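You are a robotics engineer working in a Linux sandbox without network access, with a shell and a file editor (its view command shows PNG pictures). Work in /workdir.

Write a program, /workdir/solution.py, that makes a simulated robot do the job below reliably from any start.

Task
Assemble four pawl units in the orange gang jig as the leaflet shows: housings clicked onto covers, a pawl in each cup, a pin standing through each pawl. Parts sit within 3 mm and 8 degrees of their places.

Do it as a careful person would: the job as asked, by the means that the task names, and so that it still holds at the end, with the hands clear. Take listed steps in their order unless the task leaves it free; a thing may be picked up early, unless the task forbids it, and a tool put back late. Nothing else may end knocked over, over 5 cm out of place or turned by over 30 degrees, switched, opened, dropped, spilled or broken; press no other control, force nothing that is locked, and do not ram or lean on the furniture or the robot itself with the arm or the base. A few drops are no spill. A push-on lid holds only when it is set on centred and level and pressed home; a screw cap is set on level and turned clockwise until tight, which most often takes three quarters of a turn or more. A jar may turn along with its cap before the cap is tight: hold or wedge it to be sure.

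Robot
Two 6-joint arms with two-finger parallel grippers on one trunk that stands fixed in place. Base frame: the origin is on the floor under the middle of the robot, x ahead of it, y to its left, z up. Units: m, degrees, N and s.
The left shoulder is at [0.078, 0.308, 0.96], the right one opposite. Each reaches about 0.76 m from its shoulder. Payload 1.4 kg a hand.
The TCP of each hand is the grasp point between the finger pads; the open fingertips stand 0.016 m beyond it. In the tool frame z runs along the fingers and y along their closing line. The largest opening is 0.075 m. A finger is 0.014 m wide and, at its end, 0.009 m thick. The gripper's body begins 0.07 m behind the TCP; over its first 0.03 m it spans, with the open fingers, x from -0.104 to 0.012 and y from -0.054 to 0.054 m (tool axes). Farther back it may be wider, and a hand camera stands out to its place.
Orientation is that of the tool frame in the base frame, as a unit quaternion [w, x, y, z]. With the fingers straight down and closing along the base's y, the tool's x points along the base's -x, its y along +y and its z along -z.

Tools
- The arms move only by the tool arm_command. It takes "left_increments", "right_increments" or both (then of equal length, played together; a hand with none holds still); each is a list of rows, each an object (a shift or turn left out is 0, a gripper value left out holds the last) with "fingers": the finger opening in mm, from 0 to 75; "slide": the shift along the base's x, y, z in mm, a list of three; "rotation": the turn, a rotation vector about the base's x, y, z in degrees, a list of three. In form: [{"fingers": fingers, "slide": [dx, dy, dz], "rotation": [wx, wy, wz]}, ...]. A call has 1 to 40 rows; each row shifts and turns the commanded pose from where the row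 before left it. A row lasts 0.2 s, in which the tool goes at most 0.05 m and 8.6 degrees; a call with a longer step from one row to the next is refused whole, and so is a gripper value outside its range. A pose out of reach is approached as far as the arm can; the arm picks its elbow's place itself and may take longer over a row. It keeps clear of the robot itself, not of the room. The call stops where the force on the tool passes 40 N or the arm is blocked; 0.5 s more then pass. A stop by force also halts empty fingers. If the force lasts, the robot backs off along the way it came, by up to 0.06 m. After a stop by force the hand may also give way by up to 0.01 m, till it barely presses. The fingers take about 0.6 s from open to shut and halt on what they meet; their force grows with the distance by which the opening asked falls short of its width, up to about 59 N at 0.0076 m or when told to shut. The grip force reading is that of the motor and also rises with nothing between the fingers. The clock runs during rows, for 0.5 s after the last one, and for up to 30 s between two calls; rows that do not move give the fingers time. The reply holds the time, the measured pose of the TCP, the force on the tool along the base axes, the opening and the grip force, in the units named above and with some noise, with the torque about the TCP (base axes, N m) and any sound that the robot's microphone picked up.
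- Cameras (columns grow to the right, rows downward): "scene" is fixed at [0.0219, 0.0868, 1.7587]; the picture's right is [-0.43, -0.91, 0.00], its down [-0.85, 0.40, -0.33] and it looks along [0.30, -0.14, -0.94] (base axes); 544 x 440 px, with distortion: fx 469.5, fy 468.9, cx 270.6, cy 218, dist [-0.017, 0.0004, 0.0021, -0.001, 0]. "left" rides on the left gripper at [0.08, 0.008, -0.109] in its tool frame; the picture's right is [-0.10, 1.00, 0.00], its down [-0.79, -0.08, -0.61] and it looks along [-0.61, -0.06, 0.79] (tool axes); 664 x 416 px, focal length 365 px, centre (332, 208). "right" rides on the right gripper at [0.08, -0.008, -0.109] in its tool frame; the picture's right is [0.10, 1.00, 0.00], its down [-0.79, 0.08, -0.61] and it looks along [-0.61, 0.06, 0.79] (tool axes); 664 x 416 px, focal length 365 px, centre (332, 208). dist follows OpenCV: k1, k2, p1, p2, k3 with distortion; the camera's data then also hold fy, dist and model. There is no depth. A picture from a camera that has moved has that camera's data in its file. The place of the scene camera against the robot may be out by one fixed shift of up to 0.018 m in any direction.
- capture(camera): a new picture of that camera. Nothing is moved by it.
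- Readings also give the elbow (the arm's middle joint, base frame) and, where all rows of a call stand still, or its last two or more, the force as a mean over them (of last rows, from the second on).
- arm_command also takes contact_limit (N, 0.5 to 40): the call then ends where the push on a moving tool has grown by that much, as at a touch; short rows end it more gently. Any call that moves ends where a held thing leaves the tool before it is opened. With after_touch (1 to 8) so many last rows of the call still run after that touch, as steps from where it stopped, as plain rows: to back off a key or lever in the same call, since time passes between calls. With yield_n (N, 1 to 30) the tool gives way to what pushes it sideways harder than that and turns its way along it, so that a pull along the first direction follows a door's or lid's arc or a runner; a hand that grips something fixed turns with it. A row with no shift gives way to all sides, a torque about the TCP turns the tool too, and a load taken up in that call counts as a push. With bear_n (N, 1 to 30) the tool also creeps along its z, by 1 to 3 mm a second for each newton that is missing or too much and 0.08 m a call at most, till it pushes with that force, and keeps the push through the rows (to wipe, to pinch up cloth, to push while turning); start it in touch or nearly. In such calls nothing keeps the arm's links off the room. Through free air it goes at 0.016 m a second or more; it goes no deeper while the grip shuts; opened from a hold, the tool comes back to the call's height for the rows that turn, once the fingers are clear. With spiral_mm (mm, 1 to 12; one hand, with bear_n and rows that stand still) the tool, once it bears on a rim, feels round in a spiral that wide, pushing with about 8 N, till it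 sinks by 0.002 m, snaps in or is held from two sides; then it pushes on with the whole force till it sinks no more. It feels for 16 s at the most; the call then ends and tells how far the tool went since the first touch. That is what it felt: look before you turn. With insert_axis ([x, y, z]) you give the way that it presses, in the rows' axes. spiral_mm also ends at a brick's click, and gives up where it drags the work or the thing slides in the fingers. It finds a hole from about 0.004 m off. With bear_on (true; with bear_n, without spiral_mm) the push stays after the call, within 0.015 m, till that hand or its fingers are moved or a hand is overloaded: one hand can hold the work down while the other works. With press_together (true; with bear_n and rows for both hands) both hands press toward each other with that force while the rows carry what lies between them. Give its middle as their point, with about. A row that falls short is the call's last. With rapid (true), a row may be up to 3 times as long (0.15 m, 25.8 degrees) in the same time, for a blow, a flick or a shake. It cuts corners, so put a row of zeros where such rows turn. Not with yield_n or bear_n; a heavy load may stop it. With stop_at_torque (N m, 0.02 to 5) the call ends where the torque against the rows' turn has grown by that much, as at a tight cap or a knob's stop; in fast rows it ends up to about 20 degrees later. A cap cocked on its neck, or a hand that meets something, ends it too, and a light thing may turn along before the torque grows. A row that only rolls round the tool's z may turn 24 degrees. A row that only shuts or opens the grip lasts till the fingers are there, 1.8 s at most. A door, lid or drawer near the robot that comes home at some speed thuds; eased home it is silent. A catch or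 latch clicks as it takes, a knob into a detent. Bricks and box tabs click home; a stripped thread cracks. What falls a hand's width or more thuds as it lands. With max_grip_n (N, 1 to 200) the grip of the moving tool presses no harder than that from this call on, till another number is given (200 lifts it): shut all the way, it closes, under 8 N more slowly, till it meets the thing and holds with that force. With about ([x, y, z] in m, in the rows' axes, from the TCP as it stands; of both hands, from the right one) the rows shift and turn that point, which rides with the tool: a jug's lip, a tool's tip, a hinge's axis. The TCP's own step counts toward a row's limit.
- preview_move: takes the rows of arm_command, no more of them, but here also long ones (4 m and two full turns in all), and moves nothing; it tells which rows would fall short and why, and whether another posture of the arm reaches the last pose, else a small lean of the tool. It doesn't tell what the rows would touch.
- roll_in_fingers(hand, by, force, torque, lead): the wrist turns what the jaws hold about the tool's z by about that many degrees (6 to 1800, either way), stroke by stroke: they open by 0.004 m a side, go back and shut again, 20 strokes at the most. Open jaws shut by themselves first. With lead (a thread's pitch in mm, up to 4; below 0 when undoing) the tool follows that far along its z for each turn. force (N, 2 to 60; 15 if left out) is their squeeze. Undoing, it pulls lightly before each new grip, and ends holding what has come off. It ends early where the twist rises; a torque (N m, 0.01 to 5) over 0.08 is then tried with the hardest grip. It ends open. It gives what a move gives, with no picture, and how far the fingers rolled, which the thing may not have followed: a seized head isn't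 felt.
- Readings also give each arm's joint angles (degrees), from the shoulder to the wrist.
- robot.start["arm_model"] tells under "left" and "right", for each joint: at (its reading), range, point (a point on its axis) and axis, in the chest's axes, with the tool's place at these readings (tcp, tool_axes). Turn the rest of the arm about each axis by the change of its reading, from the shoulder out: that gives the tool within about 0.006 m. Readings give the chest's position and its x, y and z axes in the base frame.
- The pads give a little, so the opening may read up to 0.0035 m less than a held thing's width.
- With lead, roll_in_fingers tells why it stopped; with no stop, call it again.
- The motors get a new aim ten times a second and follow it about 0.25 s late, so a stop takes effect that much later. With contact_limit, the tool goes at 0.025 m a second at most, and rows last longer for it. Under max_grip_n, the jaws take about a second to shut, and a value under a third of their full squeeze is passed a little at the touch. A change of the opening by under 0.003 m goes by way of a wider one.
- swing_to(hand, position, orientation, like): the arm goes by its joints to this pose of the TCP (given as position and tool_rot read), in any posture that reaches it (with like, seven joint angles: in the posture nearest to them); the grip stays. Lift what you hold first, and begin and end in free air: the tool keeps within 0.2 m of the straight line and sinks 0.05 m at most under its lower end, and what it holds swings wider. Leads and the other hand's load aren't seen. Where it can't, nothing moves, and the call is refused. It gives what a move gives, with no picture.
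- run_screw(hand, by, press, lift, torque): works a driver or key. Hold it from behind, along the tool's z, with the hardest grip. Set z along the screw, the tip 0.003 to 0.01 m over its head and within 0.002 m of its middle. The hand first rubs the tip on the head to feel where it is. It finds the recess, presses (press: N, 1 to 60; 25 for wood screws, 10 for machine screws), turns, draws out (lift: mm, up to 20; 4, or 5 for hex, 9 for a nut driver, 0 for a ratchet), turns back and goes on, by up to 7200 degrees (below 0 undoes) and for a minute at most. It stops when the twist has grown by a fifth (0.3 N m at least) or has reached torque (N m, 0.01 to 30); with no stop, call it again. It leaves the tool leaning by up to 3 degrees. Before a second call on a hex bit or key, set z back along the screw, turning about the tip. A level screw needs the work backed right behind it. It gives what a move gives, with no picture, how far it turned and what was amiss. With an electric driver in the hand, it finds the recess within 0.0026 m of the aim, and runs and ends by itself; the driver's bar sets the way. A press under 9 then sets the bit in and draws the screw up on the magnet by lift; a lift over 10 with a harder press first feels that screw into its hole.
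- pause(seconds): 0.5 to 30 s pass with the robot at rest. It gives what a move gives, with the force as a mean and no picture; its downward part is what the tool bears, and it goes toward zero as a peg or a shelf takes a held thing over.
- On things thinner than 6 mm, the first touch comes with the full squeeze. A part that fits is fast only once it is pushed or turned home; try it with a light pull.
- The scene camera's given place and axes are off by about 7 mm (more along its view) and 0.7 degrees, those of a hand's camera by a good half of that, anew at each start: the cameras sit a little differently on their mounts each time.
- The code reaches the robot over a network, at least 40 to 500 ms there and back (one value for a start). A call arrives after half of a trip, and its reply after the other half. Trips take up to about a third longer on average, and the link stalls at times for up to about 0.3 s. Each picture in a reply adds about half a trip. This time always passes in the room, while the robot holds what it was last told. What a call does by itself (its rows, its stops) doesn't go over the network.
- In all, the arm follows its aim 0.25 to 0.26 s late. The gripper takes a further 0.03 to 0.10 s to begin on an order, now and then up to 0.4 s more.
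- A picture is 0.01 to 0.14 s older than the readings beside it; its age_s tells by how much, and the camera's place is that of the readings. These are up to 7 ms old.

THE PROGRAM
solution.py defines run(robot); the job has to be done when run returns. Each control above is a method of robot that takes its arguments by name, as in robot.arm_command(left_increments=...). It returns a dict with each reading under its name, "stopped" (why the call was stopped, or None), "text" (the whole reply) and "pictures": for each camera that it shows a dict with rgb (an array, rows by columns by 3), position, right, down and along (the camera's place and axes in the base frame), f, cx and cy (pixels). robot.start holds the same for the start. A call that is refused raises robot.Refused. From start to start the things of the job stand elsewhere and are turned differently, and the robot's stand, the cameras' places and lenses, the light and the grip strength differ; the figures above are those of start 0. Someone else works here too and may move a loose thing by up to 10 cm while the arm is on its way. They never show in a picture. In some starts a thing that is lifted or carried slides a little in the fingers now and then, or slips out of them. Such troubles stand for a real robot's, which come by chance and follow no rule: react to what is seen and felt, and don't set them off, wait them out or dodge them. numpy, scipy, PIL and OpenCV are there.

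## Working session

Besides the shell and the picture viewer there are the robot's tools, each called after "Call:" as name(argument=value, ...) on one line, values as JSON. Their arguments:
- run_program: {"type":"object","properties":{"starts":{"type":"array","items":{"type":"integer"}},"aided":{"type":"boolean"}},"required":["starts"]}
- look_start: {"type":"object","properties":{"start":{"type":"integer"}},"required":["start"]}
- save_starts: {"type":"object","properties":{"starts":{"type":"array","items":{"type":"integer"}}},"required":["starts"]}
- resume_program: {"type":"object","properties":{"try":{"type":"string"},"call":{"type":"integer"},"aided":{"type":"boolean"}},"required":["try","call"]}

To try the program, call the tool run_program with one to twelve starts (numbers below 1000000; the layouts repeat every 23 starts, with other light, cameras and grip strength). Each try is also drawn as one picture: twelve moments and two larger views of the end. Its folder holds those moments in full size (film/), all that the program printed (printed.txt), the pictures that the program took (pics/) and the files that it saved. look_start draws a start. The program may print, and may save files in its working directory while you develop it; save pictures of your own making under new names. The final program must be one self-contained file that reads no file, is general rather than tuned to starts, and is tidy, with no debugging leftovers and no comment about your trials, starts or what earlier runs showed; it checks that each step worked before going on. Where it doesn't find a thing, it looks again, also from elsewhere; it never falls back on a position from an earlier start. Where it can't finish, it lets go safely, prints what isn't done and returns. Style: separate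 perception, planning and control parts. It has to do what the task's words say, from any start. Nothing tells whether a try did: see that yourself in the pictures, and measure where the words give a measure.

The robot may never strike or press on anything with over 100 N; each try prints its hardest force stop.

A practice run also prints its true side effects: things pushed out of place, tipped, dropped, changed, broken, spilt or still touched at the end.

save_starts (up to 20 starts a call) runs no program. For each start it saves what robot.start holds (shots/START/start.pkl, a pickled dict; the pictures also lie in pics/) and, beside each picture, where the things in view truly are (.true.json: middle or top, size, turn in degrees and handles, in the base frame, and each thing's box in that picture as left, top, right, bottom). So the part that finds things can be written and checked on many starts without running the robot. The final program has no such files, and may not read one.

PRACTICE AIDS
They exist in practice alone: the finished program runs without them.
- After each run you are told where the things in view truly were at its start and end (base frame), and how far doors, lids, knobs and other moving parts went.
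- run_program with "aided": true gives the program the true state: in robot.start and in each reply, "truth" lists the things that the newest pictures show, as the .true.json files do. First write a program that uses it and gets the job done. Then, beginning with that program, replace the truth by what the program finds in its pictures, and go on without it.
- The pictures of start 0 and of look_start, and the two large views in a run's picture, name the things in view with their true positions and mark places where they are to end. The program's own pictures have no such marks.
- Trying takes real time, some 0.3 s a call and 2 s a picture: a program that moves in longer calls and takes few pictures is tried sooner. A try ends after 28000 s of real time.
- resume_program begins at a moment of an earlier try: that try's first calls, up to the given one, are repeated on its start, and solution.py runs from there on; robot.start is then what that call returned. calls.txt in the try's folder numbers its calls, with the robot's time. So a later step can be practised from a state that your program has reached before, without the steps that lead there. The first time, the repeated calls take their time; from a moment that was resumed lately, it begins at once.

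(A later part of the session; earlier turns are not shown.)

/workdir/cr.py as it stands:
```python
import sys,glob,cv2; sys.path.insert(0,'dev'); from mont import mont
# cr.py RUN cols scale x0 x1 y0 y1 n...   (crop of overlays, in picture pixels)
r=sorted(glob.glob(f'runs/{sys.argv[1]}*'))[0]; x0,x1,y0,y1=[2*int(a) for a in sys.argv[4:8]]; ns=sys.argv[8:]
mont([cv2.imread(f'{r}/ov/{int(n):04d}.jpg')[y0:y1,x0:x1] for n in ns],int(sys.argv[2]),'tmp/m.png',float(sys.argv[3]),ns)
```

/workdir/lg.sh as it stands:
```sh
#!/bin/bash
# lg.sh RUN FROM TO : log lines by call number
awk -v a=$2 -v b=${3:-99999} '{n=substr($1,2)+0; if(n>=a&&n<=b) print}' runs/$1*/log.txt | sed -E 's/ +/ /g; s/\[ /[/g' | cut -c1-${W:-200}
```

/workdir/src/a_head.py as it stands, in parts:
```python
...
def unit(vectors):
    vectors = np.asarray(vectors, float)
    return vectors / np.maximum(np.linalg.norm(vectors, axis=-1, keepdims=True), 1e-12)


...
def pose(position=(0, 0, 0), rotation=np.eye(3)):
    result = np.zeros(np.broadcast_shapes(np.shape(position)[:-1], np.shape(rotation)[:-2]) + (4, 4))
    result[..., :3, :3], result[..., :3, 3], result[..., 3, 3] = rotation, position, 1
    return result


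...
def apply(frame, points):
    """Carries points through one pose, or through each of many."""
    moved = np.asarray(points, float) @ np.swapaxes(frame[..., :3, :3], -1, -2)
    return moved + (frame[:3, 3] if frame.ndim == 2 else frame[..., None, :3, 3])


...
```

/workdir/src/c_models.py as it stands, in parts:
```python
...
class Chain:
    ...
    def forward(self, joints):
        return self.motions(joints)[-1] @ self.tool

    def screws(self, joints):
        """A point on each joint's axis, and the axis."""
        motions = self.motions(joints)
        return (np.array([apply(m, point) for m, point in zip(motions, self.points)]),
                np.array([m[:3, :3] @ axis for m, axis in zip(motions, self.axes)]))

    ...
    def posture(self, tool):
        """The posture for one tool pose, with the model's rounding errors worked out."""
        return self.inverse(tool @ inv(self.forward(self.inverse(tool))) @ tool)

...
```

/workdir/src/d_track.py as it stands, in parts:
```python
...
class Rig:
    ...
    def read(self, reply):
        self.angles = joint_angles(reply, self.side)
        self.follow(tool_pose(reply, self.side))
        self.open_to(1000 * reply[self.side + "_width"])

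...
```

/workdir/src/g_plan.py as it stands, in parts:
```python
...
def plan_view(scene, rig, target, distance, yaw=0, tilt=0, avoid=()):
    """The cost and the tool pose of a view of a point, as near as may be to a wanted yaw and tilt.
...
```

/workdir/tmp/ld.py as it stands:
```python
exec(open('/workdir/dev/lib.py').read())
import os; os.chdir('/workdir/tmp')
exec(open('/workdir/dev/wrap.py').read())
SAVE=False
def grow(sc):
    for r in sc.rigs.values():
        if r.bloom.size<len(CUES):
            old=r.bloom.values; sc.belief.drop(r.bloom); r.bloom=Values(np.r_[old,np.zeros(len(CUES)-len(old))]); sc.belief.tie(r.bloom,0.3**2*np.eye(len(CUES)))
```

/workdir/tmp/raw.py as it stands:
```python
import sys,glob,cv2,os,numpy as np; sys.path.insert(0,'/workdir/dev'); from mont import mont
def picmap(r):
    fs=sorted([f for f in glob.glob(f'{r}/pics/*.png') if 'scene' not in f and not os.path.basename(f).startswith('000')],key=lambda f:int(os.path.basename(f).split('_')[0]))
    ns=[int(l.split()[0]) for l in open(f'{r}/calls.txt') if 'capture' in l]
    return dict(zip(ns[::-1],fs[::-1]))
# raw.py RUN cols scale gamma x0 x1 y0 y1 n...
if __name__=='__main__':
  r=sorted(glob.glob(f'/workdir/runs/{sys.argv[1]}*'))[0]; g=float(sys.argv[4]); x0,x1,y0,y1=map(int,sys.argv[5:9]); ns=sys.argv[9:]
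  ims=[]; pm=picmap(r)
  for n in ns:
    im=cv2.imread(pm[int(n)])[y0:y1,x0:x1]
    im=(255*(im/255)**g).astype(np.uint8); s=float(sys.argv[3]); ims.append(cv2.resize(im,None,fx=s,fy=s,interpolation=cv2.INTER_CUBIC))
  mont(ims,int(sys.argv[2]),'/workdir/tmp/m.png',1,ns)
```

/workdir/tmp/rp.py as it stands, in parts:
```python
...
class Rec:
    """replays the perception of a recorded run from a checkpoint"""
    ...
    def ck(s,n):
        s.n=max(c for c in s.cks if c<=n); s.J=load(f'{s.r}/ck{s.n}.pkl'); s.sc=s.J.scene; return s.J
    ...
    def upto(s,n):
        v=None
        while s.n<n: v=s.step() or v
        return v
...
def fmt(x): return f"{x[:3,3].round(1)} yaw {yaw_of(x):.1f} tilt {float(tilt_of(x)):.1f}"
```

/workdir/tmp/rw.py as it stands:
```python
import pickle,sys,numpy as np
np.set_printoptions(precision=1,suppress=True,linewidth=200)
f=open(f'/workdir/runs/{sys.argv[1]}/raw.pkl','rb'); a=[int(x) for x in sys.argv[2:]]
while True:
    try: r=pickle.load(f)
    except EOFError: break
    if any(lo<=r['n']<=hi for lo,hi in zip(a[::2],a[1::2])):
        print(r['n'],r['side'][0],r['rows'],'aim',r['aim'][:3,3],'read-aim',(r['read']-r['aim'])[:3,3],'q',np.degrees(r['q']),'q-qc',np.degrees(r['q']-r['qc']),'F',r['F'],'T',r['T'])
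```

```bash
cd /workdir; export OMP_NUM_THREADS=1 OPENBLAS_NUM_THREADS=1; W=170 ./lg.sh 040_start118 28 62 | grep -v "creep\|fingers" | cut -c1-170 | uniq | tail -22;  W=170 ./lg.sh 040_start118 100 200 | grep -v "creep\|fingers\|look\|move" | cut -c1-170 | uniq | head -20; python3 tmp/rw.py 040_start118 56 62; grep -n "meet the robot" runs/03[5-9]*/log.txt runs/040*/log.txt | cut -c1-60
```

```text
[41 160s] look left 0.5s shift [0.48 0.22] han0.86/720 jig0.83/1925 str0.87/414 cov0.82/27 cov0.81/123
[42 167s] move l [432. 459. 155.3] by 220.4 err [-1.11 2.26 -0.4 ] rot [0.41 0.19 -0.05] F [-1.9, -0.6, -0.3] w 75.0
[43 167s] look left 0.5s shift [0.85 0.35] han0.90/720 jig0.79/393 str0.91/516 hou0.93/330 hou0.92/660 hou0.82/540
[44 176s] move l [498. 58.7 150. ] by 407.6 err [-1.57 0.81 -1.25] rot [0.2 0.27 -0.18] F [0.0, 0.4, -0.3] w 75.0
[45 179s] move l [533. 39.4 137. ] by 43.4 err [-0.36 -0.21 -0.3 ] rot [-0.02 0.12 0.2 ] F [-3.1, 1.5, -1.5] w 75.0
[46 179s] look left 0.3s shift [0.9 0.15] han0.81/720 rac0.93/936 cov0.97/63 cov0.91/81
[47 186s] move l [498. 59. 137.5] by 40.0 err [0.95 -0.85 -1.37] rot [-0.03 0.09 0.03] F [2.8, -0.8, -0.2] w 75.0
[48 190s] move l [503.2 246.6 121.4] by 189.0 err [0.05 -0.55 -0.01] rot [0.03 0.28 -0.08] F [1.9, -0.5, -0.7] w 75.0
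[49 190s] look left 0.1s shift [0.61 0.09] han0.88/724
[50 198s] move l [533. 479.4 137. ] by 235.9 err [1.36 -0.41 0.03] rot [0.17 0. 0.37] F [-2.7, -0.9, -1.2] w 75.0
[51 198s] look left 0.3s shift [1.09 0.36] han0.89/725 str0.84/609 hou0.87/801
[52 206s] move l [639.6 440.6 121.4] by 112.1 err [-0.12 1.72 -1.6 ] rot [0.1 -0.02 0.32] F [-3.9, -0.8, -0.6] w 75.0
[53 206s] look left 0.1s shift [0.8 0.11] han0.91/725
[54 215s] move l [270. 450. 240.] by 389.4 err [0.46 0.47 0.08] rot [-0.01 -0.04 -0.03] F [1.0, 0.0, 1.0] w 75.0
[55 220s] move r [287.5 -19.5 152.6] by 317.7 err [1.79 -0.25 -0.02] rot [-0.02 -0.21 -0.18] F [-0.9, -1.0, -0.2] w 74.8
[56 220s] look right 0.4s shift [0.76 0.43] han0.88/709 jig0.89/1722 rac0.86/612 cov0.88/276 cov0.97/51
[57 227s] move r [287.6 -239.4 152.6] by 218.7 err [0. 0.34 0.87] rot [-0.02 -0.14 0.05] F [1.3, 0.8, -0.1] w 74.8
[58 227s] look right 0.4s shift [0.78 0.08] han0.87/709 jig0.88/123 rac0.93/267 cov0.85/159 cov0.95/342 cov0.91/453 cov0.91/381
[59 234s] TEXT None | right hand out of reach, approached as far as the arm can: row 12 (row 12: the arm would meet the robot's body; short by 0.009 m and 6.0 degrees) / 
[60 235s] TROUBLE the arm was stopped: out of reach
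[61 235s] look left 0.5s shift [0.48 0.35] han0.89/725 jig0.87/1101 str0.83/255 hou0.71/360 hou0.80/549 hou0.77/504
[62 235s] look right 0.4s shift [0.48 0.28] han0.89/702 rac0.96/225 cov0.83/267 cov0.92/369 cov0.90/279 cov0.85/231
[113 428s] TEXT None | right hand out of reach, approached as far as the arm can: row 12 (row 12: the arm would meet the robot's body; short by 0.009 m and 6.0 degrees) /
[114 430s] TROUBLE the arm was stopped: out of reach
[187 711s] SURVEYED
[187 711s] jig [337. 121.1 25.6] z0 0.23 yaw 0.2 tilt 0.3 
[187 711s] rack [492.4 -98.4 7.7] z0 -0.73 yaw 0.2 tilt 0.1 
[187 711s] strip [491.1 341.6 9.6] z0 -0.41 yaw 0.2 tilt 0.1 
[187 711s] cover [430.2 -40.4 15. ] z0 0.09 yaw -158.4 tilt 0.1 
[187 711s] housing [574.5 477.4 16.8] z0 -0.34 yaw 75.2 tilt 0.2 
[187 711s] housing [360.9 324.5 17.2] z0 0.04 yaw 123.0 tilt 0.2 
[187 711s] cover [320.5 -146.2 15.4] z0 0.46 yaw 83.4 tilt 0.2 
[187 711s] cover [350.5 -251.6 15.4] z0 0.43 yaw -13.2 tilt 0.1 
[187 711s] housing [406.4 485.5 17.5] z0 0.31 yaw -97.4 tilt 0.2 
[187 711s] cover [487.1 -288.2 15. ] z0 -0.01 yaw -115.7 tilt 0.0 
[187 711s] leaflet [686.4 105.1 133.5] z0 0.0 yaw 3.0 tilt 0.0 
[187 711s] housing [239. 307.3 17.2] z0 0.02 yaw -69.1 tilt 0.1 
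[187 711s] pin [492.7 -164.4 19.7] z0 7.23 yaw 0.2 tilt 0.1 
[187 711s] pin [492.5 -120.4 19.8] z0 7.26 yaw 0.2 tilt 0.1 
[187 711s] pin [492.4 -76.4 19.8] z0 7.29 yaw 0.2 tilt 0.1 
[187 711s] pin [492.2 -32.4 19.8] z0 7.31 yaw 0.2 tilt 0.1 
[187 711s] GRIP cover [437.3 -37.6 0.1] yaw -158.4 tilt 0.1 right True w 70 tip [5.8 0. 9.5] roll 0 goal [285.1 70.9 17.9] yaw 0.2 tilt 0.3 lean 0 0
57 r 14 aim [ 290.8 -240.3  892.9] read-aim [ 0.3 -0.3  0.4] q [ 19.6   4.6 120.   55.3  90.8 -26. ] q-qc [ 0.3  0.2 -0.2  0.2  0.6  0.3] F [1.3, 0.8, -0.1] T [-0.09, -0.01, -0.04]
runs/039_start88/log.txt:472:[494 924s] TEXT None | left han
runs/040_start118/log.txt:59:[59 234s] TEXT None | right han
runs/040_start118/log.txt:113:[113 428s] TEXT None | right h
```

View /workdir/runs/040_start118/film.png

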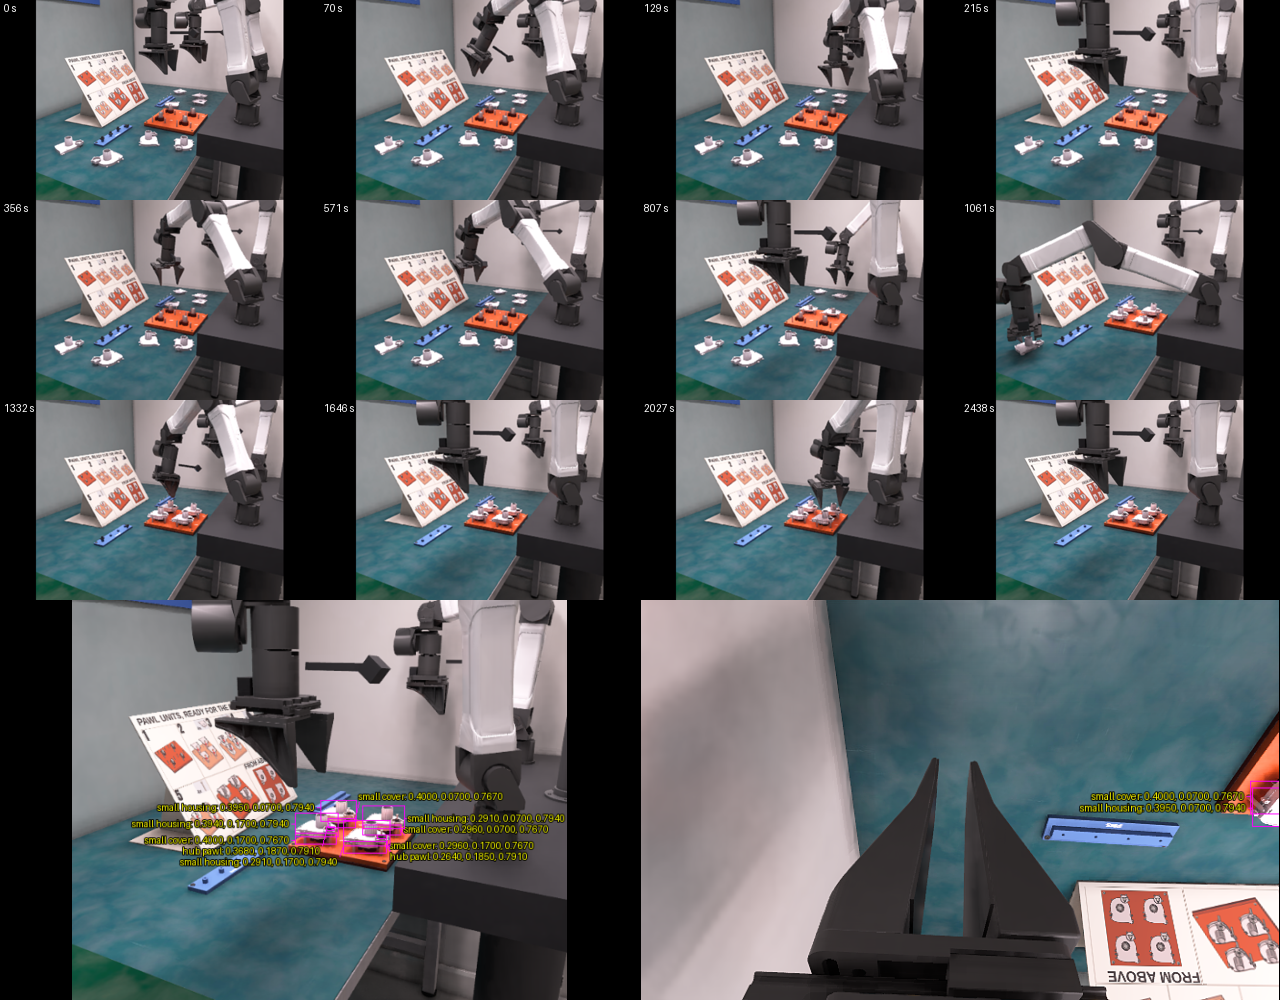

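```bash
cd /workdir; export OMP_NUM_THREADS=1 OPENBLAS_NUM_THREADS=1; W=190 ./lg.sh 040_start118 0 190 | grep -v "creep\|fingers" | grep -B2 "adopt.*(" | grep -v "^--" | cut -c1-150 | uniq | head -60; python3 cr.py 040_start118 3 0.62 0 664 0 416 1 4 6 33 35 37
```

```text
[ WARN:0@0.049] global loadsave.cpp:275 findDecoder imread_('runs/040_start118/ov/0004.jpg'): can't open/read file: check file path/integrity
Traceback (most recent call last):
  File "/workdir/cr.py", line 4, in <module>
    mont([cv2.imread(f'{r}/ov/{int(n):04d}.jpg')[y0:y1,x0:x1] for n in ns],int(sys.argv[2]),'tmp/m.png',float(sys.argv[3]),ns)
          ~~~~~~~~~~~~~~~~~~~~~~~~~~~~~~~~~~~~~~^^^^^^^^^^^^^
TypeError: 'NoneType' object is not subscriptable
```

```bash
cd /workdir; export OMP_NUM_THREADS=1 OPENBLAS_NUM_THREADS=1; head -190 runs/040_start118/log.txt | grep "look left\|move l" | paste - - | sed 's/by .*w 7[0-9.]*//; s/[0-9.]*s shift \[[0-9. ]*\]//' | cut -c1-200 | head -70; grep -n "adopt" dev/hooks.py
```

```text
[1 0s] look left  han0.89/719	[4 23s] move l [291.2 382.6 210.6] 
[5 23s] look left  han0.88/723 jig0.86/1539 str0.84/414 hou0.66/327 hou0.82/645	[6 32s] move l [291.2  62.4 210.6] 
[7 32s] look left  han0.83/723 jig0.88/2085 rac0.87/243 str0.82/303 cov0.83/189 hou0.70/483 cov0.94/372 cov0.91/117	[8 39s] move l [395.6 122.5 198.9] 
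[9 39s] look left  han0.85/719 jig0.88/1114 rac0.84/717 str0.90/450 cov0.95/408 hou0.83/57	[10 47s] move l [415.5 382.5 199.1] 
[11 47s] look left  han0.87/719 jig0.85/375 str0.91/624 hou0.71/369 hou0.82/357	[12 54s] move l [462.6 336.  269.8] 
[13 54s] look left  han0.89/724 hou0.81/534	[14 62s] move l [437.6  83.9 200. ] 
[15 64s] move l [472.3  64.  189.6] 	[16 64s] look left  han0.89/721
[17 70s] move l [438.4  83.5 200. ] 
[32 129s] move l [281.9  18.9 155.2] 	[33 129s] look left  han0.78/724 jig0.87/1608 rac0.94/210 cov0.90/219 cov0.90/162
[34 136s] move l [281.9 238.9 155.2] 	[35 136s] look left  han0.87/717 jig0.89/2017 str0.88/393 hou0.73/762
[36 144s] move l [282.  458.9 155.3] 	[37 144s] look left  han0.86/720 jig0.94/153 str0.85/177 hou0.84/207 hou0.83/522 hou0.81/651
[38 153s] move l [413.1  37.7 148.3] 	[39 153s] look left  han0.77/724 jig0.88/413 rac0.82/720 cov0.93/420 cov0.90/396 cov0.90/291
[40 160s] move l [431.9 239.  155.3] 	[41 160s] look left  han0.86/720 jig0.83/1925 str0.87/414 cov0.82/27 cov0.81/123
[42 167s] move l [432.  459.  155.3] 	[43 167s] look left  han0.90/720 jig0.79/393 str0.91/516 hou0.93/330 hou0.92/660 hou0.82/540
[44 176s] move l [498.   58.7 150. ] 
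[46 179s] look left  han0.81/720 rac0.93/936 cov0.97/63 cov0.91/81	[47 186s] move l [498.   59.  137.5] 
[48 190s] move l [503.2 246.6 121.4] 	[49 190s] look left  han0.88/724
[50 198s] move l [533.  479.4 137. ] 	[51 198s] look left  han0.89/725 str0.84/609 hou0.87/801
[52 206s] move l [639.6 440.6 121.4] 	[53 206s] look left  han0.91/725
[54 215s] move l [270. 450. 240.] 	[61 235s] look left  han0.89/725 jig0.87/1101 str0.83/255 hou0.71/360 hou0.80/549 hou0.77/504
[64 249s] move l [291.3 382.5 210.9] 	[65 249s] look left  han0.88/725 jig0.82/1494 str0.84/411 hou0.66/300 hou0.83/645 hou0.87/393
[66 258s] move l [291.3  62.5 211. ] 	[67 258s] look left  han0.84/725 jig0.87/2088 rac0.86/246 str0.86/297 cov0.84/192 hou0.76/468 cov0.95/372 cov0.87/129 cov0.86/243
[68 265s] move l [395.5 122.5 199.3] 	[69 265s] look left  han0.84/725 jig0.89/1086 rac0.85/729 str0.90/429 cov0.96/411 hou0.83/33
[70 273s] move l [415.5 382.5 199.3] 	[71 273s] look left  han0.88/725 jig0.87/357 str0.92/636 hou0.70/384 hou0.87/267
[72 280s] move l [542.2 332.5 181.6] 	[73 280s] look left  han0.89/724 hou0.82/270
[74 287s] move l [270. 450. 240.] 
[87 331s] look left  han0.77/725 jig0.86/1595 rac0.92/222 cov0.92/219 cov0.88/171	[88 339s] move l [281.9 239.  155.3] 
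[89 339s] look left  han0.87/725 jig0.89/2050 str0.89/423 hou0.74/756	[90 347s] move l [281.9 459.  155.3] 
[91 347s] look left  han0.86/725 jig0.94/165 str0.85/177 hou0.78/285 hou0.86/534 hou0.83/660	[92 356s] move l [413.1  37.7 148.4] 
[93 356s] look left  han0.77/725 jig0.90/449 rac0.82/726 cov0.92/414 cov0.87/393 cov0.87/288	[94 362s] move l [431.9 239.  155.3] 
[95 362s] look left  han0.86/724 jig0.83/1944 str0.88/405 cov0.82/36 cov0.84/114	[96 369s] move l [431.9 459.  155.3] 
[97 369s] look left  han0.87/725 jig0.83/402 str0.93/516 hou0.92/345 hou0.91/645 hou0.82/501	[98 376s] move l [497.9  58.7 150. ] 
[99 380s] move l [533.   39.4 137. ] 	[100 380s] look left  han0.82/725 rac0.93/939 cov0.96/72 cov0.92/90
[101 386s] move l [497.9  58.9 137.1] 
[103 389s] look left  han0.88/725	[104 396s] move l [533.  479.4 137. ] 
[105 396s] look left  han0.89/725 str0.82/612 hou0.87/807	[106 402s] move l [639.6 440.6 121.4] 
[107 402s] look left  han0.91/725	[108 410s] move l [270. 450. 240.] 
[115 430s] look left  han0.89/725 jig0.87/1089 str0.85/252 hou0.70/375 hou0.80/546 hou0.79/516	[118 444s] move l [291.3 382.5 210.9] 
[119 444s] look left  han0.89/725 jig0.87/1524 str0.84/420 hou0.67/300 hou0.84/648 hou0.85/402	[120 452s] move l [291.3  62.5 210.9] 
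[121 452s] look left  han0.85/725 jig0.88/2095 rac0.87/258 str0.84/315 cov0.85/192 hou0.75/486 cov0.95/375 cov0.90/105 cov0.88/243	[122 459s] move l [395.5 122.5 199.3] 
[123 459s] look left  han0.85/725 jig0.87/1135 rac0.84/729 str0.90/426 cov0.97/408 hou0.85/27	[124 466s] move l [415.5 382.5 199.3] 
[125 466s] look left  han0.88/725 jig0.86/360 str0.91/651 hou0.72/384 hou0.90/252	[126 472s] move l [542.1 332.5 181.6] 
[127 472s] look left  han0.88/725 hou0.83/264	[128 480s] move l [270. 450. 240.] 
[140 524s] move l [281.9  19.  155.3] 	[141 524s] look left  han0.75/725 jig0.85/1561 rac0.94/240 cov0.90/210 cov0.89/174
[142 531s] move l [281.9 239.  155.3] 	[143 531s] look left  han0.87/725 jig0.89/2050 str0.87/423 hou0.75/759
[144 540s] move l [281.9 459.  155.3] 	[145 540s] look left  han0.86/725 jig0.93/171 str0.84/189 hou0.80/282 hou0.83/537 hou0.82/651
[146 549s] move l [413.1  37.8 148.4] 	[147 549s] look left  han0.77/725 jig0.90/420 rac0.83/717 cov0.93/423 cov0.90/396 cov0.90/288
[148 556s] move l [431.9 239.  155.3] 	[149 556s] look left  han0.85/725 jig0.82/1900 str0.90/411 cov0.91/27 cov0.77/120
[150 564s] move l [431.9 459.  155.3] 	[151 564s] look left  han0.88/725 jig0.82/375 str0.89/528 hou0.93/336 hou0.90/666 hou0.81/504
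[152 571s] move l [497.9  58.7 150. ] 
[154 574s] look left  han0.81/725 rac0.94/942 cov0.96/72 cov0.86/81	[155 581s] move l [498.2  59.8 136.9] 
[156 585s] move l [503.2 246.6 121.4] 	[157 585s] look left  han0.88/725
[158 593s] move l [533.  479.4 137. ] 	[159 593s] look left  han0.89/725 str0.83/612 hou0.88/807
[160 600s] move l [639.6 440.6 121.4] 	[161 600s] look left  han0.91/725
[162 610s] move l [270. 450. 240.] 
[187 711s] look left  han0.84/725 jig0.91/1746 rac0.93/630 cov0.93/192 cov0.92/180	
35:_ad=Scene.adopt
36:def _adopt(s,views,guesses,*a):
38:    if guesses and guesses[0][0] in('pin','pawl'): log('adopt',guesses[0][0],len(views),len(guesses),r and (fmt(r.pose),np.round(views[-1].scores[r],2)))
40:Scene.adopt=_adopt
```

```bash
cd /workdir; export OMP_NUM_THREADS=1 OPENBLAS_NUM_THREADS=1; cat > tmp/q6.py <<'E'
exec(open('/workdir/tmp/rp.py').read())
np.set_printoptions(suppress=True)
def gap(rig,q):
    pts,_=rig.chain.screws(q); cam=apply(rig.chain.forward(q),(80,0,-115))
    out=[]
    for a,b in ((pts[1],pts[2]),(pts[0]-(0,0,60),pts[1])):
        t=np.clip((cam-a)@(b-a)/((b-a)@(b-a)),0,1); out.append(np.linalg.norm(cam-a-t*(b-a)))
    return np.round(out)
for run in ('040_start118','039_start88','039_start82','040_start99','039_start68'):
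    R=Rec(run); J=R.ck(10000); sc=R.sc
    rows=sorted((gap(sc.rigs[d['side']],d['q']).min(),n,gap(sc.rigs[d['side']],d['q']),np.degrees(d['q']).round()) for n,d in R.raw.items())
    print(run); [print('  ',r[1:]) for r in rows[:3]]
    if run=='040_start118':
        rig=sc.rigs['right']; t=plan_view(sc,rig,np.array([300,-440.,0]),280,40)[1]; q=rig.posture(t); print('fail',fmt(t),gap(rig,q),np.degrees(q).round())
        q0=R.raw[57]['q']
        for s in np.linspace(0,1,6): print(gap(rig,q0+s*(q-q0)))
    if run=='039_start88':
        J=R.ck(493); R.upto(493); sc=R.sc; rig=sc.rigs['left']; tg=np.array([304,293,8.]); 
        t=plan_view(sc,rig,tg,185,0,25,[unit(tg-v.pose[:3,3]) for v in sc.views[-2:]])[1]; q=rig.posture(t); print('fail?',fmt(t),gap(rig,q),np.degrees(q).round())
E
python3 tmp/q6.py
```

```text
040_start118
   (662, array([96., 96.]), array([  4., -17., 139.,  48.,  85., -28.]))
   (663, array([96., 96.]), array([  3., -11., 147.,  34.,  85., -28.]))
   (63, array([121., 175.]), array([ -5.,  -3., 108.,  75.,  92.,  -6.]))
fail [ 205.9 -294.5  181.6] yaw -60.0 tilt 150.0 [126. 126.] [ 20. -34. 142.  66. 121.  78.]
[152. 163.]
[110. 123.]
[ 94. 104.]
[101. 104.]
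[114. 114.]
[126. 126.]
039_start88
   (586, array([119., 119.]), array([  4.,  -2., 140.,  34.,  91.,  24.]))
   (3, array([132., 185.]), array([-15.,  -2., 107.,  75.,  91., -15.]))
   (963, array([138., 189.]), array([-16.,  -2., 106.,  75.,  90., -19.]))
fail? [248.4 293.2 122.3] yaw 0.0 tilt 160.0 [58. 57.] [  0. -23. 151.  33.  89.   6.]
039_start82
   (32, array([149., 197.]), array([-22.,   0., 104.,  72.,  90., -19.]))
   (551, array([149., 198.]), array([-22.,  -0., 104.,  72.,  90., -19.]))
   (16, array([150., 199.]), array([-22.,   0., 104.,  72.,  90., -19.]))
040_start99
   (17, array([153., 194.]), array([-17.,   8., 105.,  68.,  89., -16.]))
   (957, array([153., 208.]), array([-27.,   3., 102.,  76.,  89., -25.]))
   (138, array([154., 211.]), array([-27.,   3., 102.,  76.,  89., -25.]))
039_start68
   (34, array([140., 148.]), array([ 21.,   4., 123.,  54.,  89., -22.]))
   (17, array([142., 195.]), array([-23.,   0., 105.,  75.,  89., -19.]))
   (60, array([144., 198.]), array([-23.,   1., 104.,  75.,  89., -20.]))
```

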